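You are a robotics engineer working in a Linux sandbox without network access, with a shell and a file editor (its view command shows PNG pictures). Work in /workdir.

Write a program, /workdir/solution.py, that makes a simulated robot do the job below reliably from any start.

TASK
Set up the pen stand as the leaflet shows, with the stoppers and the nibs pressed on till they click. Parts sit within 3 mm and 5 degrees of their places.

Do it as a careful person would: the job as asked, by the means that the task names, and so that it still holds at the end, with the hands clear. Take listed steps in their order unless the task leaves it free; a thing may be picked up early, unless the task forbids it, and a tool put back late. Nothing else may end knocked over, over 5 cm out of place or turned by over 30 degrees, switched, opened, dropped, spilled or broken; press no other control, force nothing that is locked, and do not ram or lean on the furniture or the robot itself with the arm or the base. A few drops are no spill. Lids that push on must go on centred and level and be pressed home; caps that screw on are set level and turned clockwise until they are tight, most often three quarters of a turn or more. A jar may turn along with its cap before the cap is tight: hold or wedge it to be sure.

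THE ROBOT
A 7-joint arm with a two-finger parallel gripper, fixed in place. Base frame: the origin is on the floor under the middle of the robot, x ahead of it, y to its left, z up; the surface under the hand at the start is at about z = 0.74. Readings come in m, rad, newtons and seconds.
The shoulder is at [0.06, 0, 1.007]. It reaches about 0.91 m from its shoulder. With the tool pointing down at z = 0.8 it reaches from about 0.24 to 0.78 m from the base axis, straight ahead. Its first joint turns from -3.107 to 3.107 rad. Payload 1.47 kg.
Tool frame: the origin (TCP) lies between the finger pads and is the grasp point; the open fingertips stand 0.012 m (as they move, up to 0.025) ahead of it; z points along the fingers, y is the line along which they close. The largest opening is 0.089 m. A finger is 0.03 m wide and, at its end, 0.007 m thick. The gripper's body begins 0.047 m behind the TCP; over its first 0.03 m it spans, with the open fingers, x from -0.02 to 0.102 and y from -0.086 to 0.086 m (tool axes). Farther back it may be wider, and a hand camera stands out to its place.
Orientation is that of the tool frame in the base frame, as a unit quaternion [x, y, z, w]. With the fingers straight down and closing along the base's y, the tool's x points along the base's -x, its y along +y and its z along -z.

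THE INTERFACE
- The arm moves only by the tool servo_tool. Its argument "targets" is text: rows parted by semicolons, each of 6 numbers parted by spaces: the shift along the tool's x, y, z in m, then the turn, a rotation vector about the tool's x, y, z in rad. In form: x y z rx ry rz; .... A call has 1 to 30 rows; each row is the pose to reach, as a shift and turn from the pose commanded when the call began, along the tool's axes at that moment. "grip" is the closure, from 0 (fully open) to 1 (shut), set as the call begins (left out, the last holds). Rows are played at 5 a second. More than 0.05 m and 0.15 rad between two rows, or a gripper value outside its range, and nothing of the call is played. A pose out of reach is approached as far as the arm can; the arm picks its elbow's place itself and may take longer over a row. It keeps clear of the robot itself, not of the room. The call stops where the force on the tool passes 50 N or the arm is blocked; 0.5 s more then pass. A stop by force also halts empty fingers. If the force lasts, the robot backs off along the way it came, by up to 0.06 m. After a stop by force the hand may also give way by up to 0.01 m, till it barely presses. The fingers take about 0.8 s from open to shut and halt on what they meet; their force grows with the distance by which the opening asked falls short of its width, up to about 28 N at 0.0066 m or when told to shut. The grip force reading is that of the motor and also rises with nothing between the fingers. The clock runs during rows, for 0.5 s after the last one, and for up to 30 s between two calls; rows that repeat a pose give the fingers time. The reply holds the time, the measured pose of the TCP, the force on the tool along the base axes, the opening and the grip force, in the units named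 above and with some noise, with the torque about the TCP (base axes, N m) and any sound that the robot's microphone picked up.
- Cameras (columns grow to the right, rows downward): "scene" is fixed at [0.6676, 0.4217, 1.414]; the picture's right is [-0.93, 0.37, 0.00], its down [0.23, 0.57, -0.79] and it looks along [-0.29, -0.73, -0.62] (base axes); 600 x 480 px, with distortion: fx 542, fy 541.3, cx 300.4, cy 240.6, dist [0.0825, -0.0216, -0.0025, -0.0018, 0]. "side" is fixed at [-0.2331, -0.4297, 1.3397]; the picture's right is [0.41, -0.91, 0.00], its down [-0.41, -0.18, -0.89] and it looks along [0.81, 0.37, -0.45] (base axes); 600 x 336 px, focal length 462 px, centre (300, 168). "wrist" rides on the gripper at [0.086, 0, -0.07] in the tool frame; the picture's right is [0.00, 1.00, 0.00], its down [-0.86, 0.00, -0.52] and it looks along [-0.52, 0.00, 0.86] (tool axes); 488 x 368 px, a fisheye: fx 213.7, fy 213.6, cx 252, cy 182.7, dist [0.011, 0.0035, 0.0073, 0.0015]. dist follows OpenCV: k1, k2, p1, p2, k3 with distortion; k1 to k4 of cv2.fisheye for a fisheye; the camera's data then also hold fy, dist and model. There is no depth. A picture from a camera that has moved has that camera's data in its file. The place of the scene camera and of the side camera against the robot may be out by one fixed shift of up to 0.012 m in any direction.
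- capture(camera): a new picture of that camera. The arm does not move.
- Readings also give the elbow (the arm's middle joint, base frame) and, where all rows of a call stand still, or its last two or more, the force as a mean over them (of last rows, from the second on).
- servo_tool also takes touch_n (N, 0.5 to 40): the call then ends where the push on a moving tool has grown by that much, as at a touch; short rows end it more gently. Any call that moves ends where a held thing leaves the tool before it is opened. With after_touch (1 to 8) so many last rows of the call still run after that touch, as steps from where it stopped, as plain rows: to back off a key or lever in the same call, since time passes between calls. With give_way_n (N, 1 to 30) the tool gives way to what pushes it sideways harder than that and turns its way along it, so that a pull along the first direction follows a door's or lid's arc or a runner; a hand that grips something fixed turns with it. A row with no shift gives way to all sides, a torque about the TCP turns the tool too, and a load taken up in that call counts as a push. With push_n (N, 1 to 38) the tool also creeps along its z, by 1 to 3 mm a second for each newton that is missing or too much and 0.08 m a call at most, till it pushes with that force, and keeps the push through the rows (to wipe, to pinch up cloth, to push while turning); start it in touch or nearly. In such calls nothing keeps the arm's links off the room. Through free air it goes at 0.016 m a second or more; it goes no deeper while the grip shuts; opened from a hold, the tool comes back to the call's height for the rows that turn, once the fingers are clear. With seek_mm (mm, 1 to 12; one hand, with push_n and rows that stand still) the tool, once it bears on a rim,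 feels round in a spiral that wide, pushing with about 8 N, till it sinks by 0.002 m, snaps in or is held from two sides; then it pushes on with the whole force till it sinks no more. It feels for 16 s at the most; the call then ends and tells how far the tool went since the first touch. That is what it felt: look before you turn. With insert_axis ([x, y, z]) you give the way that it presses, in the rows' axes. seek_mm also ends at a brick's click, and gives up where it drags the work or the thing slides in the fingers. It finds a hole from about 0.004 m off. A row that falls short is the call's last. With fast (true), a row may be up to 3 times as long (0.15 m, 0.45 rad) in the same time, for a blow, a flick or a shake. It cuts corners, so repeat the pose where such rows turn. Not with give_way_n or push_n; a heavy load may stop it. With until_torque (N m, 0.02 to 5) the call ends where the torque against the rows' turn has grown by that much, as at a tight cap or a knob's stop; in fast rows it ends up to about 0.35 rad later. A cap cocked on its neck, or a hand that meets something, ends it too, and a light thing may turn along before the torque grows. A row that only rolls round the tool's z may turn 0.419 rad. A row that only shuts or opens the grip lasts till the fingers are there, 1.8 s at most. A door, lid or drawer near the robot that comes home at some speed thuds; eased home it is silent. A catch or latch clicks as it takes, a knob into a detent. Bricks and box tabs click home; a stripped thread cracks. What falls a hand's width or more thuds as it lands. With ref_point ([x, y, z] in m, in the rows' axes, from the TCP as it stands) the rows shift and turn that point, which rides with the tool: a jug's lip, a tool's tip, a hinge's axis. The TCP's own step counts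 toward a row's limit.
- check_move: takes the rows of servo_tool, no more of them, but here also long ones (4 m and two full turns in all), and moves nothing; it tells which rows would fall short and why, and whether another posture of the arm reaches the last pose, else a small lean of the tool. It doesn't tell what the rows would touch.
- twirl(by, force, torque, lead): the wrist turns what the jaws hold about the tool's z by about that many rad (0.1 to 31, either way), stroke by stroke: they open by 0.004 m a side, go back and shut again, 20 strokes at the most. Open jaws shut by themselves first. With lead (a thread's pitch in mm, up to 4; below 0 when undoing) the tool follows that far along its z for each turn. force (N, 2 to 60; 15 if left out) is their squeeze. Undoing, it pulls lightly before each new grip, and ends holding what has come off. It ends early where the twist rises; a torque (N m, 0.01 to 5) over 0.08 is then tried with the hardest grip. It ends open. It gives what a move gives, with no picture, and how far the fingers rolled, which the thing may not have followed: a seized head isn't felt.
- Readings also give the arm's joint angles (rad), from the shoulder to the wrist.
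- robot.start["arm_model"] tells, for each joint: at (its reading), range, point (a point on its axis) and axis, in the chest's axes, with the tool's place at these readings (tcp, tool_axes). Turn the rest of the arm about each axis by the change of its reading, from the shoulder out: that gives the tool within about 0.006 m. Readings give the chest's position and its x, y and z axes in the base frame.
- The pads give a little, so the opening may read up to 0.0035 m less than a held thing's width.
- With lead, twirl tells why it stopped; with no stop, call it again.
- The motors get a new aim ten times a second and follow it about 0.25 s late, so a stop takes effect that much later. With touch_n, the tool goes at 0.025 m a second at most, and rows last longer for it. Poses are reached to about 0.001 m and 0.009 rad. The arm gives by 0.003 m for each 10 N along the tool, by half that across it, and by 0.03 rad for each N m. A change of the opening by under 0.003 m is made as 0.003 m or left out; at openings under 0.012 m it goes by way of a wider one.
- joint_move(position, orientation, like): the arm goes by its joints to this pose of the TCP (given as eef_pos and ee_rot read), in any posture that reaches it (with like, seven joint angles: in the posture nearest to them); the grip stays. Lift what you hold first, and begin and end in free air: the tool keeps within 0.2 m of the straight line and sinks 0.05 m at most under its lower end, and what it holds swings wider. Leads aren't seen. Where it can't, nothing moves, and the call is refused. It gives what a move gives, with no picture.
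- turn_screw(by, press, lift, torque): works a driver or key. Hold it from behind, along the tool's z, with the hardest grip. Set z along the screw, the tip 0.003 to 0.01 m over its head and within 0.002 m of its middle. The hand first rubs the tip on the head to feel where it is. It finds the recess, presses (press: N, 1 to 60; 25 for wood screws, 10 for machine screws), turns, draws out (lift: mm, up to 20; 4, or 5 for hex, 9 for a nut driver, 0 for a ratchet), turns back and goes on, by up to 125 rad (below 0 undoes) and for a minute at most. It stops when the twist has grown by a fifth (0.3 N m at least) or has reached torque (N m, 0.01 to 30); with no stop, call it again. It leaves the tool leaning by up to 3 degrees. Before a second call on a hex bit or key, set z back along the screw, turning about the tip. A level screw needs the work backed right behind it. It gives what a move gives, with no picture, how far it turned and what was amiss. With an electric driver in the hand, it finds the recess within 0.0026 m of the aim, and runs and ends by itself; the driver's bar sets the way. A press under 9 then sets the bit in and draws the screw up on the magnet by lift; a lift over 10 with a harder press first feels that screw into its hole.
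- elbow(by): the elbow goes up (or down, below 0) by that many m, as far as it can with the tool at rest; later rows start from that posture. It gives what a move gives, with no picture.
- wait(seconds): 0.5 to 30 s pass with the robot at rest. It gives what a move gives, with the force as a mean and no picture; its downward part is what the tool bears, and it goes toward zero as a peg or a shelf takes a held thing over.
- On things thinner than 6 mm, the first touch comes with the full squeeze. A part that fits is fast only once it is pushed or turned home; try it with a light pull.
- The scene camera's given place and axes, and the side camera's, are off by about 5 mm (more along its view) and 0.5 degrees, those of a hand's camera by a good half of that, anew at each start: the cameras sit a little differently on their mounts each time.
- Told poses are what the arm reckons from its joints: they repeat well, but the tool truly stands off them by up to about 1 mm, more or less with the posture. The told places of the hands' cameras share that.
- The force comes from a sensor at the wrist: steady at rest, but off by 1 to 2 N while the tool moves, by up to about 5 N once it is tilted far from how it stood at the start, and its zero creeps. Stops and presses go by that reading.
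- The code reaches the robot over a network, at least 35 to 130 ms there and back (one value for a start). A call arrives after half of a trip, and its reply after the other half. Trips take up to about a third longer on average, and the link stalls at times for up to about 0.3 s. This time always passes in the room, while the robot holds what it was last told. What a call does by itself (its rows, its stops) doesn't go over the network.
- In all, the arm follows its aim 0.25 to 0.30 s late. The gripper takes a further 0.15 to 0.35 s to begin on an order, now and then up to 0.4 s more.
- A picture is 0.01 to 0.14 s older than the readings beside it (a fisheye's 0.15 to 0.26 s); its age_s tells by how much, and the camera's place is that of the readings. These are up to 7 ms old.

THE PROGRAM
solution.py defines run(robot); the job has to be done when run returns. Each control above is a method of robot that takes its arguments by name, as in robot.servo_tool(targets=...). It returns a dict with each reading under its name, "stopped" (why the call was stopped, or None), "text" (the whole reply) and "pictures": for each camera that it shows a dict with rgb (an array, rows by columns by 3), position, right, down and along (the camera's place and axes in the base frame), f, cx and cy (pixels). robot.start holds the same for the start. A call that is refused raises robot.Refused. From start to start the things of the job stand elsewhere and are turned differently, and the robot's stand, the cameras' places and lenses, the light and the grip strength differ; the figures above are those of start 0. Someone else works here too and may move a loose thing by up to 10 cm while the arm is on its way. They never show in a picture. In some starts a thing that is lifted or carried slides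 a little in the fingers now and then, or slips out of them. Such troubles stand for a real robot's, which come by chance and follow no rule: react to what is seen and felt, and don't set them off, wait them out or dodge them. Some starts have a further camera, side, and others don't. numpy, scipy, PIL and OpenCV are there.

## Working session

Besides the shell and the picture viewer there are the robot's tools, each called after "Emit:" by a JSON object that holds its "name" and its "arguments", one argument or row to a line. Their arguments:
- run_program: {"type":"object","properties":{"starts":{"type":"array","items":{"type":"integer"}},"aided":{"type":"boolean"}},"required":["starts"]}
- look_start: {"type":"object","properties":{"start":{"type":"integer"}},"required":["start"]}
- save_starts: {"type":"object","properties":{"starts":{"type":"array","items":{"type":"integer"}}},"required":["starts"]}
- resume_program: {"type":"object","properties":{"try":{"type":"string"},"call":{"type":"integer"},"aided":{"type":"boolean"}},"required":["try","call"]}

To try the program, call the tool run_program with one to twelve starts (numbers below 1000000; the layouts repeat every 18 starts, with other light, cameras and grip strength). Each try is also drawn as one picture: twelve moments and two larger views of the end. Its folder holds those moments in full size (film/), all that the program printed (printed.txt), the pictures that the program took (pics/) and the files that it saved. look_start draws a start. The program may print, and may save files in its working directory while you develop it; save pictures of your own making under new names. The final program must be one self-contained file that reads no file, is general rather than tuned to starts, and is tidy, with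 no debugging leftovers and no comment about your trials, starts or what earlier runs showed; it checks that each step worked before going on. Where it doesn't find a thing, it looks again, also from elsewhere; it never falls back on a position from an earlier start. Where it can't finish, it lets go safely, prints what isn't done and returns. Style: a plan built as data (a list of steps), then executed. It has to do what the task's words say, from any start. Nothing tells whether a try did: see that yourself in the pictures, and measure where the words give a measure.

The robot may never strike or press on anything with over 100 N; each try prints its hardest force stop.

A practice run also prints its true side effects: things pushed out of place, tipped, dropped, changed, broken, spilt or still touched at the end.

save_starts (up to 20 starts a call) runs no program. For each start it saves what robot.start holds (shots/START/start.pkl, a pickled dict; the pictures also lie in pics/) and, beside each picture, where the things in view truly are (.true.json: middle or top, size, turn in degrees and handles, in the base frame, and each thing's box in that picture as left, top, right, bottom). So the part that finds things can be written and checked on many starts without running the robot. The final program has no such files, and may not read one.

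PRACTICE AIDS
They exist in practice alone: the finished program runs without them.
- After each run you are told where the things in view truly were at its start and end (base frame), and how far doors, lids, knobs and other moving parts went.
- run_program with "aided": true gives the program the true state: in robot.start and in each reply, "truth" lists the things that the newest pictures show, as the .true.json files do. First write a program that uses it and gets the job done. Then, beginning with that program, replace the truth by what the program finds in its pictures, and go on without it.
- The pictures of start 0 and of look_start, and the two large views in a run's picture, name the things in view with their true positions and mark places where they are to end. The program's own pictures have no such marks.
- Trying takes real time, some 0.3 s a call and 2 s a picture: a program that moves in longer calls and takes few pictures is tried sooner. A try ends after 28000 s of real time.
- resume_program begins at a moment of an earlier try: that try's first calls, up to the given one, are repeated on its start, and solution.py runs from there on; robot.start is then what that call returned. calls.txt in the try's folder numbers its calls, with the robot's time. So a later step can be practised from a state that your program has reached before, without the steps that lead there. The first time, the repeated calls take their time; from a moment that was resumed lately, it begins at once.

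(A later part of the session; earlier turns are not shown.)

```bash
cd /workdir; wc -l src/*.py dev/*.py; cat runs/007_start3/printed.txt | head -230
```

```text
  310 src/10_shapes.py
  111 src/20_view.py
  108 src/30_arm.py
   42 dev/base.py
   23 dev/cam.py
   15 dev/col.py
   19 dev/col2.py
   25 dev/dbg.py
   30 dev/e1.py
   23 dev/e2.py
   71 dev/e3.py
   23 dev/g1.py
   33 dev/lib.py
   13 dev/mont.py
   69 dev/shapefit.py
   12 dev/t1.py
   16 dev/t2.py
  943 total
(np.float64(-2.254417817106777), np.True_) [0.86, -0.035, 0.028, 1.932, 0.0, 1.244, -2.255]
-2.7 [0.653, 0.141, -0.176, 1.967, 0.03, 1.04, -2.716]
-1.2 [0.703, 0.14, -0.234, 1.97, 0.044, 1.035, -1.234]
0.4 [0.848, 0.152, -0.386, 1.963, 0.066, 1.042, 0.347]
2.0 [0.922, 0.154, -0.461, 1.967, 0.075, 1.038, 1.95]
[np.float64(0.8679759956355702), np.float64(0.9807280513918629), np.float64(0.9722814498933902)] [ 0.00298971  0.00287397 -0.00101612] [0.53448438 0.23274146 0.74999946]
step [0.3, 0, 0] t=19 [0.1 0.1 0. ] [0. 0. 0.] F [0.3, -0.2, 0.2] gap 0.0888 0.1  
step [0.3, 0, 0] t=20 [0.1 0.1 0. ] [0. 0. 0.] F [0.1, -0.2, -0.2] gap 0.0888 0.2  
step [0.3, 0, 0] t=21 [ 1.1 -0.3  0.3] [0. 0. 0.] F [-0.1, 0.0, 0.3] gap 0.0888 0.0  
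step [-0.3, 0, 0] t=22 [ 1.  -0.3  0.3] [0. 0. 0.] F [0.2, 0.2, 0.2] gap 0.0888 0.0  
step [-0.3, 0, 0] t=23 [0.2 0.  0.1] [0. 0. 0.] F [0.0, 0.0, 0.0] gap 0.0888 0.1  
step [-0.3, 0, 0] t=24 [0.2 0.  0.1] [0. 0. 0.] F [0.3, 0.0, 0.0] gap 0.0888 0.0  
step [0, 0.3, 0] t=25 [0.2 0.  0.1] [0. 0. 0.] F [0.2, 0.3, 0.1] gap 0.0888 0.0  
step [0, 0.3, 0] t=26 [0.2 0.  0.1] [0. 0. 0.] F [0.2, 0.0, -0.3] gap 0.0888 0.0  
step [0, -0.3, 0] t=27 [0.2 0.  0.1] [0. 0. 0.] F [0.5, -0.1, -0.3] gap 0.0888 0.1  
step [0, -0.3, 0] t=28 [0.2 0.  0.1] [0. 0. 0.] F [0.0, 0.0, 0.0] gap 0.0888 0.0  
step [0, 0, -0.3] t=29 [0.2 0.  0.1] [0. 0. 0.] F [0.1, -0.3, 0.4] gap 0.0888 0.0  
step [0, 0, -0.3] t=30 [ 0.  0. -1.] [0. 0. 0.] F [0.3, -0.4, 0.0] gap 0.0888 0.1  
step [0, 0, -5] t=31 [ 0.   0.  -5.3] [0. 0. 0.] F [0.2, -0.1, 0.1] gap 0.0888 0.0  
step [0, 0, -5] t=32 [  0.2   0.4 -10.4] [0. 0. 0.] F [0.5, -0.1, 0.4] gap 0.0888 0.1  
step [0, 0, 5] t=33 [ 0.   0.2 -5.4] [0. 0. 0.] F [0.1, -0.2, -0.4] gap 0.0888 0.0  
inkwell fit [np.float64(0.8119575699132112)] [-0.18683498 -0.78302369 -0.04731881]
at t=47 [-0.   0.2 -0.6] [ 0.17 -0.28 -0.06] F [0.2, 0.0, 0.3] gap 0.0621 0.1  
shut t=49 [-0.1  0.2 -0.5] [ 0.17 -0.28 -0.06] F [0.1, -0.4, 0.3] gap 0.0405 27.8  
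  held [np.float64(0.8113207547169812)] [ 0.34725082  0.07944154 -0.03846681] [7.56199225e-03 2.53008943e-01 9.13373503e-05]
  base [np.float64(0.7068965517241379)] [-3.94967246e-01 -4.89716464e-02  7.87045529e-05]
hover t=59 [-0.3  0.5 19.5] [0.11 0.01 0.05] F [0.2, -0.2, -0.3] gap 0.0405 27.7  
touch t=62 [ 0.4 -0.4 -0.4] [0.11 0.01 0.05] F [0.1, 0.3, 0.6] gap 0.0405 27.8 stopped in row 7: the force on the tool changed by as much a 
open t=63 [507.1 212.5 802.3]  F [0.2, 0.0, 0.1] gap 0.054 0.0  
   truth inkwell [0.507, 0.213, 0.776] 143.0 0 [0.76, 0.793]
   truth inkwell [0.483, 0.408, 0.766] -45.0 0 [0.75, 0.783]
inkwell fit [np.float64(0.8786848072562359)] [-0.8354143 -0.3372504  0.0350921]
at t=77 [-0.5 -0.2  0.3] [ 0.11  0.44 -0.17] F [0.4, -0.2, 0.1] gap 0.0621 0.1  
shut t=79 [-0.5 -0.2  0.5] [-0.03  0.36 -0.17] F [0.1, 0.1, 0.1] gap 0.0408 27.5  
  held [np.float64(0.7950310559006211)] [-0.29908231  0.00821304 -0.11414116] [ 0.01520905  0.61358609 -0.00081328]
  base [np.float64(0.6869565217391305)] [-5.14485179e-01  1.51917524e-01  2.19080985e-04]
hover t=89 [-0.1 -0.1 20. ] [-0.35  0.09  0.05] F [0.4, -0.2, -0.3] gap 0.0408 27.3  
touch t=92 [0.6 0.3 0.6] [-0.34 -0.02  0.05] F [0.4, 0.1, 0.7] gap 0.0408 27.5 stopped in row 7: the force on the tool changed by as much a 
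open t=93 [566.4 221.1 803.1]  F [0.4, -0.1, 0.0] gap 0.054 0.0  
   truth inkwell [0.507, 0.213, 0.776] 143.0 0 [0.76, 0.793]
   truth inkwell [0.566, 0.221, 0.776] 172.0 0 [0.76, 0.793]
stopper fit [np.float64(0.807936507936508)] [ 0.56181701 -0.14696071 -0.00659312]
at t=106 [0.6 0.4 0.6] [-0.28 -0.17  0.41] F [0.2, -0.2, 0.0] gap 0.04 0.0  
shut t=108 [0.6 0.4 0.7] [-0.28 -0.17  0.41] F [0.4, -0.2, 0.0] gap 0.0149 27.8  
  held [np.float64(0.7027027027027027)] [-0.183473    0.0373362   0.14642951] [ 0.01522607  0.12980917 -0.0005139 ]
  base [np.float64(0.7854545454545454)] [-6.65204442e-01 -1.32582488e-02  4.25670670e-05]
hover t=119 [-0.   0.1 12.3] [ 0.12 -0.11  0.05] F [0.4, -0.3, -0.1] gap 0.0149 28.2  
touch t=121 [-0.5 -0.2  1.9] [ 0.24 -0.1   0.05] F [0.6, 0.0, 0.7] gap 0.0149 27.8 stopped in row 5: the force on the tool changed by as much a 
  press t=122 [-0.3  0.   1.8] [-0.24  0.21  0.05] F [0.2, 0.1, 2.6] gap 0.0149 27.8  
  press t=123 [-0.2  0.1  1.7] [-0.13  0.22 -0.06] F [-0.6, -0.2, 4.5] gap 0.0149 28.1  
  press t=124 [-0.   0.3  1.7] [-0.13  0.22 -0.06] F [-1.4, -0.6, 6.6] gap 0.0149 28.0  
  press t=125 [-0.   0.5  1.5] [-0.13  0.22 -0.06] F [-1.9, -0.8, 8.5] gap 0.0149 28.3  
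  press t=126 [0.1 0.4 1.5] [-0.01  0.11  0.05] F [-2.2, -0.1, 9.9] gap 0.0149 28.0  
  press t=127 [0.2 0.5 1.4] [-0.01  0.11 -0.06] F [-3.1, -0.8, 12.0] gap 0.0149 27.2  
  press t=128 [0.7 0.4 0.6] [0.   0.   0.05] F [-2.9, -0.7, 12.4] gap 0.0149 28.1  
  press t=129 [0.8 0.6 0.5] [-0.11 -0.12 -0.06] F [-2.7, -1.5, 13.2] gap 0.0149 27.8  
  press t=130 [1.  0.8 0.2] [-0.11 -0.12 -0.06] F [-3.2, -1.7, 14.8] gap 0.0149 28.0  
  press t=131 [0.8 0.7 0.1] [ 0.01 -0.23 -0.06] F [-2.9, -0.9, 14.9] gap 0.0149 27.6  
  press t=132 [0.9 0.9 0.1] [ 0.01 -0.23 -0.06] F [-3.1, -1.2, 16.7] gap 0.0149 28.0  
  press t=133 [ 1.1  0.9 -0.7] [ 0.01 -0.23 -0.06] F [-3.4, -1.2, 17.4] gap 0.0149 27.9  
  press t=134 [ 1.4  0.9 -1.7] [ 0.01 -0.23 -0.06] F [-3.4, -1.2, 17.7] gap 0.0149 28.2  
  press t=135 [ 1.6  0.9 -2.2] [ 0.01 -0.23 -0.06] F [-4.0, -1.6, 18.7] gap 0.0149 28.6  
time: 135.3
eef_pos: [0.5087, 0.2136, 0.8234]
ee_rot: [0.998, 0.064, 0.002, 0.0]
ft_force: [-4.0, -1.6, 18.7]
wrist_torque: [-0.06, 0.15, 0.0]
finger_gap: 0.0149
gripper_force: 28.6
joint angles: [0.881, 0.321, -0.452, 2.117, 0.206, 0.742, 0.171]
elbow: [0.1651, 0.0911, 1.27]
joints allow a turn about the tool's z of: [3.491, -3.491]
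chest position: [-0.0003, -0.0003, 1.0071]
chest axes: [[1.0, 0.0, 0.0004], [0.0, 1.0, 0.0002], [-0.0004, -0.0002, 1.0]]
open t=138 [508.3 213.4 823.9]  F [0.5, 0.0, 0.2] gap 0.0343 0.0  
   truth stopper [0.508, 0.213, 0.801] 125.0 0 [0.787, 0.815]
   truth stopper [0.426, 0.328, 0.764] -28.0 0 [0.75, 0.778]
stopper fit [np.float64(0.7725118483412322)] [-0.29617566  0.02630722  0.01255451]
at t=150 [-0.  -0.4 -0.4] [ 0.25 -0.42 -0.06] F [0.5, 0.0, 0.3] gap 0.0405 0.0  
shut t=151 [-0.  -0.4 -0.3] [ 0.25 -0.42 -0.06] F [0.5, 0.1, 0.1] gap 0.0149 28.1  
  held [np.float64(0.9166666666666666)] [-0.98115088 -0.04227406 -0.0102803 ] [-0.01692329  0.05924247  0.00049588]
  base [np.float64(0.7738693467336684)] [-1.87242134e-01  3.23274148e-01  2.21065118e-04]
hover t=163 [-0.3  0.3 12. ] [-0.21 -0.24 -0.06] F [0.4, 0.0, -0.4] gap 0.0149 27.4  
touch t=165 [0.1 0.3 1.4] [-0.22 -0.13 -0.06] F [0.4, 0.1, 0.9] gap 0.0149 27.4 stopped in row 6: the force on the tool changed by as much a 
  press t=166 [0.2 0.3 1.3] [-0.22 -0.13 -0.06] F [0.0, -0.2, 2.2] gap 0.0149 28.6  
  press t=167 [0.3 0.4 1.3] [-0.22 -0.13 -0.06] F [-0.6, -0.4, 4.3] gap 0.0149 27.9  
  press t=168 [0.5 0.4 1.2] [-0.22 -0.13 -0.06] F [-1.1, -0.8, 6.3] gap 0.0149 28.3  
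  press t=169 [0.7 0.4 1. ] [-0.1  -0.24 -0.06] F [-2.0, -0.9, 7.7] gap 0.0149 27.8  
  press t=170 [1.  0.4 0.9] [-0.09 -0.35 -0.06] F [-2.1, -0.1, 9.0] gap 0.0149 27.7  
  press t=171 [1.1 0.5 0.9] [-0.09 -0.35 -0.06] F [-1.5, -0.8, 9.9] gap 0.0149 28.1  
  press t=172 [1.6 0.8 0.7] [-0.08 -0.46 -0.06] F [-2.4, -0.9, 11.7] gap 0.0149 28.0  
  press t=173 [1.9 0.8 0.5] [ 0.03 -0.46 -0.06] F [-3.1, -1.5, 13.4] gap 0.0149 28.5  
  press t=174 [1.9 0.8 0.4] [-0.08 -0.46 -0.06] F [-3.1, -1.3, 13.4] gap 0.0149 27.9  
  press t=175 [2.1 0.8 0.4] [ 0.03 -0.46 -0.06] F [-3.9, -1.8, 15.5] gap 0.0149 27.6  
  press t=176 [2.3 0.9 0.1] [ 0.03 -0.46 -0.06] F [-4.9, -2.0, 17.0] gap 0.0149 27.7  
  press t=177 [ 2.2  0.8 -0.4] [ 0.04 -0.69 -0.06] F [-2.9, -1.3, 17.9] gap 0.0149 27.9  
  press t=178 [ 2.5  0.9 -1.5] [ 0.04 -0.69 -0.06] F [-2.8, -1.4, 17.8] gap 0.0149 27.7  
  press t=179 [ 2.6  0.9 -1.7] [ 0.04 -0.69 -0.06] F [-2.9, -1.3, 17.6] gap 0.0149 28.4  
open t=182 [568.5 221.3 824.5]  F [0.4, 0.0, 0.1] gap 0.0343 0.1  
   truth stopper [0.508, 0.214, 0.801] 125.0 0 [0.787, 0.815]
   truth stopper [0.568, 0.221, 0.801] -172.0 0 [0.787, 0.815]
black holder fit [np.float64(0.8854296388542964)] [ 0.20842218  0.39822173 -0.01288869]
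at t=190 [0.5 0.  0.5] [-0.09 -0.24  0.41] F [0.4, -0.1, 0.0] gap 0.0305 0.1  
shut t=191 [0.5 0.  0.6] [-0.09 -0.24  0.41] F [0.5, 0.2, 0.3] gap 0.0124 27.6  
  held [np.float64(0.926829268292683)] [ 0.78768192 -0.26902595 -0.21294647] [7.39425798e-02 2.15307975e-01 1.82158617e-04]
  base [np.float64(0.8803680981595092)] [ 4.47767214e-01 -1.28593989e-02 -5.89032383e-05]
hover t=197 [ 0.  -0.  40.4] [-0.11 -0.01  0.28] F [0.6, -0.2, 0.0] gap 0.0124 28.0  
touch t=200 [0.4 0.1 0.6] [ 0.01 -0.11 -0.18] F [0.9, 0.4, 0.5] gap 0.0124 28.2 stopped in row 12: the force on the tool changed by as much  
open t=201 [467.6 254.3 902.5]  F [0.5, 0.3, 0.2] gap 0.0259 0.0  
   truth black holder [0.467, 0.254, 0.838] 97.0 0 [0.774, 0.903]
red holder fit [np.float64(0.8929088277858177)] [ 0.44822106  0.00967634 -0.00939121]
at t=210 [-0.   0.4  0.5] [ 0.36 -0.2  -0.05] F [0.6, -0.2, 0.3] gap 0.03 0.0  
shut t=211 [-0.1  0.4  0.4] [ 0.35 -0.08 -0.05] F [0.3, -0.1, 0.0] gap 0.0124 28.1  
  held [np.float64(0.7650602409638554)] [ 0.57175375  0.39493357 -0.21566532] [ 0.20347628  0.21128474 -0.00086841]
  base [np.float64(0.8926829268292683)] [ 3.26283174e-01 -7.87426035e-02 -4.18249296e-05]
hover t=216 [ 0.1  0.4 39.6] [ 0.01 -0.11 -0.29] F [0.4, -0.2, -0.1] gap 0.0124 27.9  
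touch t=220 [ 0.7 -0.1  0.1] [ 0.02 -0.34 -0.29] F [1.7, 0.3, 0.5] gap 0.0124 27.7 stopped in row 12: the force on the tool changed by as much  
open t=221 [594.8 270.5 901.9]  F [0.6, 0.0, -0.1] gap 0.0259 0.0  
   truth red holder [0.594, 0.271, 0.838] 97.0 0 [0.774, 0.903]
nib fit [np.float64(0.7376237623762376)] [-0.33065605  0.51119739  0.00373222]
at t=229 [-0.2  0.5  0. ] [-0.36  0.2   0.18] F [0.4, 0.2, -0.1] gap 0.0259 0.1  
shut t=231 [-0.2  0.4  0. ] [-0.36  0.2   0.18] F [0.6, 0.2, 0.1] gap 0.0081 27.9  
  held [np.float64(0.7222222222222222)] [-0.16107246 -0.16581763 -0.05316232] [-0.07860175 -0.11672694  0.02357946]
  base [np.float64(0.8558558558558559)] [ 1.64202105e-01  5.11555577e-01 -6.18897438e-05]
hover t=240 [-0.4 -0.3 14.1] [-0.18  0.31  0.46] F [0.9, 0.2, 0.3] gap 0.0081 28.0  
  pen [np.float64(0.8125)] [-9.42067745e-02  8.15913759e-01 -7.69128302e-04] [ 0.6263747   1.19449727 -9.76985181]
hover t=242 [ 0.2  0.4 12.6] [ 0.11 -0.4  -0.11] F [0.7, -0.1, -0.1] gap 0.0081 27.7  
touch t=243 [0.4 0.6 8.2] [ 0.11 -0.4  -0.11] F [0.8, -0.2, 0.4] gap 0.0081 28.0 stopped in row 4: the force on the tool changed by as much a 
  press t=244 [0.4 0.6 8.1] [ 0.11 -0.4  -0.11] F [0.6, -0.2, 2.2] gap 0.0081 27.8  
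  press t=245 [0.7 0.7 8.1] [ 0.19 -0.47 -0.11] F [0.6, -0.1, 3.9] gap 0.0081 27.9  
  press t=246 [0.9 0.3 8.1] [ 0.12 -0.56 -0.11] F [0.4, -0.3, 5.2] gap 0.0081 27.8  
  press t=247 [0.5 0.5 8. ] [ 0.28 -0.55 -0.11] F [0.5, -0.4, 6.7] gap 0.0081 27.6  
  press t=248 [1.2 0.9 8. ] [ 0.29 -0.71 -0.11] F [0.7, -0.4, 7.9] gap 0.0081 28.0  
  press t=249 [1.3 1.8 7.9] [ 0.38 -0.79 -0.11] F [0.6, -0.2, 9.6] gap 0.0081 27.9  
  press t=250 [2.3 1.  7.9] [ 0.38 -0.79 -0.11] F [0.4, 0.0, 10.8] gap 0.0081 28.2  
  press t=251 [2.7 1.1 7.9] [ 0.46 -0.86 -0.11] F [0.6, -0.1, 12.5] gap 0.0081 27.9  
  press t=252 [2.4 1.7 7.8] [ 0.55 -0.94 -0.11] F [0.7, -0.1, 13.8] gap 0.0081 27.6  
  press t=253 [2.8 1.3 7.7] [ 0.55 -0.94 -0.11] F [0.6, -0.4, 15.2] gap 0.0081 28.2  
  press t=254 [2.8 1.3 7.7] [ 0.55 -0.94 -0.11] F [0.6, -0.2, 14.9] gap 0.0081 27.5  
  press t=255 [2.7 1.9 6.9] [ 0.55 -0.94 -0.11] F [0.5, -0.2, 15.9] gap 0.0081 27.5  
  press t=256 [2.4 1.9 5. ] [ 0.55 -0.94 -0.11] F [0.5, 0.2, 14.4] gap 0.0081 27.8  
  press t=257 [2.9 2.4 4.5] [ 0.55 -0.94 -0.11] F [0.2, -0.2, 15.1] gap 0.0081 28.2  
open t=259 [470.  257.1 931.3]  F [0.4, -0.1, -0.1] gap 0.0219 0.0  
   truth nib [0.469, 0.266, 0.916] -14.0 37 [0.898, 0.934]
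   truth nib [0.501, 0.133, 0.799] -80.0 0 [0.78, 0.818]
nib fit [np.float64(0.7018469656992085)] [ 0.01962109 -0.04353336  0.00894864]
at t=270 [ 0.1  0.4 -0.2] [0.32 0.26 0.07] F [0.8, -0.1, 0.0] gap 0.0259 0.0  
shut t=272 [ 0.1  0.3 -0.2] [0.32 0.26 0.07] F [0.9, -0.3, 0.0] gap 0.0081 27.7  
  held [np.float64(0.8888888888888888)] [1.17472035 0.10479685 0.1817132 ] [ 0.05988532  0.09245008 -0.0219645 ]
  base [np.float64(0.9088145896656535)] [ 4.56424415e-01  2.58226078e-01 -4.09532013e-05]
hover t=280 [ 0.1  0.5 14.2] [-0.34  0.3   0.3 ] F [0.6, -0.2, 0.0] gap 0.0081 28.0  
  pen [np.float64(0.6756756756756757)] [-1.20718136 -0.32862447 -0.00298027] [-1.08413825 -1.81400712 -9.83355223]
hover t=282 [ 0.1  0.2 11.8] [ 0.16  0.01 -0.18] F [0.5, -0.2, -0.2] gap 0.0081 27.9  
touch t=284 [ 0.3 -0.3  0.4] [0.16 0.01 0.3 ] F [0.9, -0.3, 0.4] gap 0.0081 28.0 stopped in row 6: the force on the tool changed by as much a 
  press t=285 [ 0.4 -0.2  0.4] [0.16 0.01 0.3 ] F [0.4, -0.1, 2.1] gap 0.0081 28.2  
  press t=286 [ 0.6 -0.2  0.3] [0.16 0.01 0.3 ] F [0.6, -0.3, 3.6] gap 0.0081 28.0  
  press t=287 [1.1 0.1 0.2] [ 0.25 -0.07  0.3 ] F [0.4, -0.4, 5.0] gap 0.0081 28.1  
  press t=288 [ 0.6 -0.4  0.3] [ 0.26 -0.23  0.3 ] F [0.5, -0.2, 6.1] gap 0.0081 27.6  
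  press t=290 [1.4 0.2 0.1] [ 0.26 -0.23  0.3 ] F [0.3, -0.2, 7.0] gap 0.0081 28.5  
  press t=290 [1.2 0.2 0.1] [ 0.26 -0.23  0.3 ] F [0.5, -0.5, 8.6] gap 0.0081 28.0  
  press t=292 [1.4 0.3 0. ] [ 0.34 -0.3   0.3 ] F [0.4, -0.3, 9.5] gap 0.0081 28.7  
  press t=293 [ 1.9  0.6 -0.1] [ 0.35 -0.46  0.3 ] F [0.5, 0.0, 10.8] gap 0.0081 28.0  
  press t=294 [ 2.2  0.1 -0.1] [ 0.44 -0.54  0.3 ] F [0.5, -0.2, 12.0] gap 0.0081 27.8  
  press t=295 [ 2.1  0.  -0.1] [ 0.44 -0.54  0.3 ] F [0.4, -0.3, 11.8] gap 0.0081 27.5  
  press t=296 [ 2.5  0.8 -0.3] [ 0.45 -0.7   0.3 ] F [0.7, -0.2, 13.1] gap 0.0081 27.5  
  press t=297 [ 3.3  0.8 -1.1] [ 0.45 -0.7   0.3 ] F [0.3, -0.3, 14.4] gap 0.0081 27.5  ['heard: snap']
  press t=298 [ 3.3  0.8 -1.2] [ 0.45 -0.7   0.3 ] F [0.1, -0.5, 14.2] gap 0.0081 28.0  
  press t=299 [ 3.5  1.  -1.2] [ 0.45 -0.7   0.3 ] F [0.0, -0.2, 15.4] gap 0.0081 28.5  
open t=301 [596.9 270.6 925.4]  F [0.5, -0.3, -0.3] gap 0.0224 0.1  
   truth nib [0.469, 0.267, 0.916] -14.0 38 [0.898, 0.934]
   truth nib [0.595, 0.271, 0.913] 7.0 0 [0.894, 0.932]
   truth base [0.535, 0.233, 0.779] 7.0 0 [0.75, 0.808]
   truth inkwell [0.508, 0.214, 0.776] 141.0 0 [0.76, 0.793]
   truth black holder [0.468, 0.255, 0.838] 97.0 0 [0.774, 0.903]
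   truth inkwell [0.568, 0.221, 0.776] 172.0 0 [0.76, 0.793]
   truth red holder [0.595, 0.271, 0.838] 96.0 0 [0.774, 0.903]
   truth stopper [0.508, 0.214, 0.801] 125.0 0 [0.787, 0.815]
   truth nib [0.469, 0.267, 0.916] -14.0 38 [0.898, 0.934]
   truth stopper [0.568, 0.221, 0.801] -172.0 0 [0.787, 0.815]
   truth nib [0.595, 0.271, 0.913] 7.0 0 [0.894, 0.932]
   truth block [0.526, 0.137, 0.768] -80.0 0 [0.75, 0.787]
   truth board [0.497, 0.279, 0.745] -80.0 0 [0.74, 0.75]
   truth leaflet [0.819, 0.191, 0.873] -94.0 0 [0.74, 1.005]
```

```bash
cd /workdir; cat src/10_shapes.py
```

```text
"""Set up the pen stand: inkwells, stoppers, pen holders and nibs, in the leaflet's order.

Everything is found by fitting solid models of the parts to the wrist camera's
pictures. Grasps and paths are chosen against the same models. The plan is the
list PLAN at the end of this file; run() works through it and checks each step.
"""
import cv2
import numpy as np
from scipy.spatial.transform import Rotation

MM = 0.001
DEG = np.pi / 180
X, Y, Z = np.eye(3)
TABLE_Z = 0.74
GREEN, LEATHER, WOOD, SLATE, BRASS, WHITE, BLUE, CORK, RED, BLACK, HAND = range(11)


# ------------------------------------------------------------------ geometry

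def unit(v):
    v = np.asarray(v, float)
    return v / (np.linalg.norm(v, axis=-1, keepdims=True) + 1e-12)


def norm(v):
    return np.linalg.norm(v, axis=-1)


def turn(vector):
    return Rotation.from_rotvec(vector).as_matrix()


def turn_of(matrix):
    return Rotation.from_matrix(matrix).as_rotvec()


def angle(a, b):
    return np.arccos(np.clip(np.sum(unit(a) * unit(b), -1), -1, 1))


def heading(v):
    return np.arctan2(v[1], v[0])


def wrap(a):
    return (a + np.pi) % (2 * np.pi) - np.pi


def ring_of(count):
    a = (np.arange(count) + 0.5) * 2 * np.pi / count
    return np.stack([np.cos(a), np.sin(a), 0 * a], 1)


class Pose:
    """A place p and axes R; calling it maps points out of its frame."""

    def __init__(self, p=(0, 0, 0), R=np.eye(3)):
        self.p, self.R = np.array(p, float), np.array(R, float)

    def __call__(self, points):
        return np.asarray(points) @ self.R.T + self.p

    def __matmul__(self, other):
        return Pose(self(other.p), self.R @ other.R)

    def local(self, points):
        return (points - self.p) @ self.R

    def inverse(self):
        return Pose(-self.p @ self.R, self.R.T)

    def shifted(self, by):
        return Pose(self.p + by, self.R)

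    @property
    def axis(self):
        return self.R[:, 2]

    @property
    def tilt(self):
        return angle(self.axis, Z)


def slab(origin, rays, low, high):
    """Where rays enter and leave a box."""
    step = 1 / np.where(np.abs(rays) < 1e-9, 1e-9, rays)
    a, b = (low - origin) * step, (high - origin) * step
    return np.maximum(np.minimum(a, b).max(1), 0), np.maximum(a, b).min(1)


class Box:
    """A box between two corners (mm), with the round holes of its top face."""

    def __init__(self, low, high, stuff, holes=(), frame=Pose(), sharp='top sides'):
        self.low, self.high = np.array(low) * MM, np.array(high) * MM
        self.stuff, self.frame = stuff, frame
        size = self.high - self.low
        lines = []
        for k, (i, j) in enumerate(((1, 2), (0, 2), (0, 1))):
            count = int(np.clip(size[k] / (3 * MM), 3, 40))
            for a in (self.low, self.high):
                for b in (self.low, self.high):
                    if ('sides' if k == 2 else 'top' if b is self.high else 'foot') in sharp:
                        points = np.zeros((count, 3))
                        points[:, k] = self.low[k] + size[k] * np.linspace(0.06, 0.94, count)
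                        points[:, i], points[:, j] = a[i], b[j]
                        lines.append((points, np.tile(np.eye(3)[k], (count, 1))))
        for x, y, radius in holes:
            ring = ring_of(int(16 + 2 * radius))
            lines.append(((ring * radius + (x, y, high[2])) * MM, np.cross(Z, ring)))
        self.lines = lines

    def distance(self, points):
        d = np.maximum(self.low - points, points - self.high)
        return norm(np.maximum(d, 0)) + np.minimum(d.max(-1), 0)

    def hit(self, origin, rays, shrink=0.0):
        enter, leave = slab(origin, rays, self.low + shrink, self.high - shrink)
        return np.where(enter < leave, enter, np.inf), np.full(len(rays), self.stuff)

    def outline(self, eye):
        return self.lines


class Lathe:
    """A turned solid. Its profile lists (radius mm, height mm, stuff from there on, sharp)."""
    CELL, MARGIN = 0.2 * MM, 16 * MM

    def __init__(self, profile, frame=Pose()):
        self.frame = frame
        self.rz = np.array([row[:2] for row in profile]) * MM
        (_, bottom), (radius, top) = self.rz.min(0), self.rz.max(0)
        self.low, self.high = np.array([-radius, -radius, bottom]), np.array([radius, radius, top])
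        r, z = np.meshgrid(np.arange(0, radius + self.MARGIN, self.CELL),
                           np.arange(bottom - self.MARGIN, top + self.MARGIN, self.CELL), indexing='ij')
        grid = np.stack([r, z], -1)
        gaps, inside = [], np.zeros(r.shape, bool)
        for a, b in zip(self.rz[:-1], self.rz[1:]):
            along = np.clip((grid - a) @ (b - a) / ((b - a) @ (b - a)), 0, 1)
            gaps.append(norm(grid - a - along[..., None] * (b - a)))
            if a[1] != b[1]:
                inside ^= ((a[1] > z) != (b[1] > z)) & (r < a[0] + (z - a[1]) * (b[0] - a[0]) / (b[1] - a[1]))
        self.field = np.min(gaps, 0) * np.where(inside, -1, 1)
        self.stuffs = np.array([row[2] for row in profile])[np.argmin(gaps, 0)]
        self.lines = []
        for r, z, _, sharp in profile:
            if sharp:
                ring = ring_of(int(16 + 2 * r))
                self.lines.append(((ring * r + Z * z) * MM, np.cross(Z, ring)))

    def cells(self, points):
        i = np.hypot(points[..., 0], points[..., 1]) / self.CELL
        j = (points[..., 2] - self.low[2] + self.MARGIN) / self.CELL
        ci, cj = np.minimum(i, self.field.shape[0] - 1), np.clip(j, 0, self.field.shape[1] - 1)
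        return ((ci + 0.5).astype(int), (cj + 0.5).astype(int)), np.hypot(i - ci, j - cj) * self.CELL

    def distance(self, points):
        cell, beyond = self.cells(points)
        d = self.field[cell]
        return np.where(beyond > 0, np.hypot(d, beyond), d)

    def hit(self, origin, rays, shrink=0.0):
        depth, stuff = np.full(len(rays), np.inf), np.zeros(len(rays), int)
        enter, leave = slab(origin, rays, self.low, self.high)
        k = np.flatnonzero(enter < leave)
        if len(k):
            t = enter[k, None] + (leave - enter)[k, None] * np.linspace(0, 1, 40)
            points = origin + t[..., None] * rays[k, None]
            solid = self.distance(points) < -shrink
            rows, first = np.arange(len(k)), solid.argmax(1)
            depth[k] = np.where(solid.any(1), t[rows, first], np.inf)
            stuff[k] = self.stuffs[self.cells(points[rows, first])[0]]
        return depth, stuff

    def outline(self, eye):
        lines = list(self.lines)
        reach, bearing = np.hypot(eye[0], eye[1]) + 1e-9, heading(eye)
        for a, b in zip(self.rz[:-1], self.rz[1:]):
            dr, dz = b - a
            if dz < 1.9 * MM:
                continue
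            cosine = (a[0] + dr * (eye[2] - a[1]) / dz) / reach
            if abs(cosine) < 0.97:
                count = max(2, int(dz / (1.6 * MM)))
                rz = a + (b - a) * ((np.arange(count) + 0.5) / count)[:, None]
                for side in (-1, 1):
                    phi = bearing + side * np.arccos(cosine)
                    out = np.array([np.cos(phi), np.sin(phi), 0])
                    lines.append((rz[:, :1] * out + rz[:, 1:] * Z, np.tile(unit(dr * out + dz * Z), (count, 1))))
        return lines


class NibTube(Lathe):
    """A tube whose upper part is cut away to a point on its -y side."""
    RADIUS, SHOULDER, LENGTH = 3.8 * MM, 20 * MM, 38 * MM

    def __init__(self):
        r, top = self.RADIUS / MM, self.LENGTH / MM
        super().__init__([(0, 0, BRASS, 0), (r, 0, BRASS, 1), (r, top, BRASS, 0), (0, top, BRASS, 0)])
        z = np.linspace(self.SHOULDER + 0.2 * MM, self.LENGTH - 0.3 * MM, 18)
        for side in (-1, 1):
            points = np.stack([side * np.sqrt(self.RADIUS ** 2 - self.cut(z) ** 2), self.cut(z), z], 1)
            self.lines.append((points, unit(np.gradient(points, axis=0))))

    def cut(self, z):
        return self.RADIUS * (2 * ((self.LENGTH - np.clip(z, 0, self.LENGTH)) / (self.LENGTH - self.SHOULDER)) ** 2 - 1)

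    def distance(self, points):
        return np.maximum(super().distance(points), 0.8 * (points[..., 1] - self.cut(points[..., 2])))

    def outline(self, eye):
        return [(p[self.distance(p) < 0.3 * MM], t[self.distance(p) < 0.3 * MM]) for p, t in super().outline(eye)]


class Thing:
    """Some solids at a pose."""

    def __init__(self, kind, pose, solids=None):
        self.kind, self.pose = kind, pose
        self.solids = solids or MODELS[kind]

    def distance(self, points):
        return np.min([s.distance((self.pose @ s.frame).local(points)) for s in self.solids], 0)

    def outline(self, eye):
        """Points on the edges that show from the eye, with the edges' directions."""
        points, tangents = [], []
        for solid in self.solids:
            frame = self.pose @ solid.frame
            for p, t in solid.outline(frame.local(eye)):
                points.append(frame(p))
                tangents.append(t @ frame.R.T)
        return np.vstack(points), np.vstack(tangents)


def cast(things, eye, rays, shrink=0.0):
    """The depth and the stuff that each ray meets first; the table lies under everything."""
    depth = (TABLE_Z - shrink - eye[2]) / np.minimum(rays[:, 2], -1e-3)
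    stuff = np.full(len(rays), GREEN)
    for thing in things:
        for solid in thing.solids:
            frame = thing.pose @ solid.frame
            d, s = solid.hit(frame.local(eye), rays @ frame.R, shrink)
            nearer = d < depth
            depth, stuff = np.where(nearer, d, depth), np.where(nearer, s, stuff)
    return depth, stuff


# -------------------------------------------------------------------- models

WELLS = [(-30, -16), (30, -16)]
SOCKETS = [(-64, 30), (64, 30)]
RACK = {'nib': [(0, -75), (0, -25)], 'black holder': [(0, 25)], 'red holder': [(0, 75)]}
SLATE_TOP, SOCKET_TOP, BLOCK_TOP = 24, 58, 30
SOCKET = [(0, 24, BRASS, 0), (10.9, 24, BRASS, 1), (10.9, 25.8, BRASS, 0), (8.1, 28, BRASS, 0), (8.1, 53, BRASS, 0),
          (9.7, 57, BRASS, 0), (9.7, 58, BRASS, 1), (7.7, 58, BRASS, 1), (5.2, 50, BRASS, 0), (5.2, 26, BRASS, 0),
          (0, 26, BRASS, 0)]
LEAFLET_LEAN = 30 * DEG


def holder(stuff):
    return [Lathe([(0, 0, stuff, 0), (4.4, 0, stuff, 1), (4.4, 30, stuff, 0), (5.6, 80, stuff, 0), (5.3, 104.2, BRASS, 0),
                   (6, 104.3, BRASS, 1), (6, 120.6, BRASS, 1), (2.7, 120.6, BRASS, 0), (2.7, 128.4, BRASS, 1),
                   (2, 129, BRASS, 0), (0, 129, BRASS, 0)])]


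MODELS = {
    'board': [Box((-193.9, -128.9, 0), (193.9, 128.9, 9.9), WOOD, sharp='top'),
              Box((-186.9, -121.9, 0), (186.9, 121.9, 10), LEATHER, sharp='top')],
    'base': [Box((-85, -55, 0), (85, 55, 6), SLATE, sharp=''),
             Box((-82, -52, 0), (82, 52, SLATE_TOP), SLATE, [(x, y, 17.4) for x, y in WELLS], sharp='top')]
            + [Lathe(SOCKET, Pose((x * MM, y * MM, 0))) for x, y in SOCKETS],
    'block': [Box((-22.1, -98, 0), (22.1, 98, BLOCK_TOP), WOOD)],
    'leaflet': [Box((-212, 0, 0), (212, 3, 306), WHITE, frame=Pose(R=turn(-LEAFLET_LEAN * X)), sharp='top sides foot')],
    'inkwell': [Lathe([(0, 0, WHITE, 0), (15.7, 0, WHITE, 0), (16.9, 1.2, WHITE, 1), (16.9, 15, WHITE, 0),
                       (21, 17.4, WHITE, 1), (21, 21.7, BLUE, 1), (21, 25.5, WHITE, 1), (20.9, 28, WHITE, 0),
                       (20, 32.2, WHITE, 1), (18, 33, WHITE, 0), (10.3, 33, WHITE, 0), (9.6, 32.8, SLATE, 1),
                       (9.6, 5, SLATE, 0), (0, 5, SLATE, 0)])],
    'stopper': [Lathe([(0, 0, CORK, 0), (9, 0, CORK, 1), (9.8, 1.2, CORK, 0), (9.8, 7, BRASS, 0), (14.6, 7, BRASS, 1),
                       (14.6, 10.2, BRASS, 1), (4.8, 12, BRASS, 0), (4.8, 15, BRASS, 0), (7.4, 17.2, BRASS, 1),
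                       (7.4, 26.4, BRASS, 1), (4, 27.8, BRASS, 0), (0, 28, BRASS, 0)])],
    'black holder': holder(BLACK),
    'red holder': holder(RED),
    'nib': [NibTube()],
}

FULL_GAP = 0.0889
PAD = 16


def tip_of(gap):
    """How far the fingertips stand ahead of the TCP; they swing on an arc."""
    return np.sqrt(0.055 ** 2 - (0.0355 - (FULL_GAP - gap) / 2) ** 2) - 0.030


def fingers(gap, grow=0):
    """The boxes of both fingers and their links, in the tool frame."""
    y, z = gap / 2 / MM, tip_of(gap) / MM
    boxes = []
    for low, high in (((-PAD, y, z - 45), (PAD, y + 7, z)), ((-9, y + 7, z - 45), (9, y + 13.5, z - 9)),
                      ((-PAD, y, z - 62), (PAD, y + 20, z - 40)), ((-9, y, z - 95), (9, y + 42, z - 55))):
        for side in (0, np.pi):
            boxes.append(Box(np.array(low) - grow, np.array(high) + grow, HAND, frame=Pose(R=turn(side * Z)), sharp=''))
    return boxes


PALM = [Box((-23, -52, -110), (23, 52, -47), HAND, sharp=''), Box((-36, -50, -190), (36, 50, -110), HAND, sharp='')]
FITTINGS = [Box((-56, -19, -120), (-23, 19, -82), HAND, sharp=''),
            Box((-14, -13, -26), (14, 13, 0), HAND, frame=Pose((0.086, 0, -0.074), turn(-31 * DEG * Y)), sharp=''),
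            Box((-60, -7, -22), (-14, 7, -10), HAND, frame=Pose((0.086, 0, -0.074), turn(-31 * DEG * Y)), sharp='')]
```

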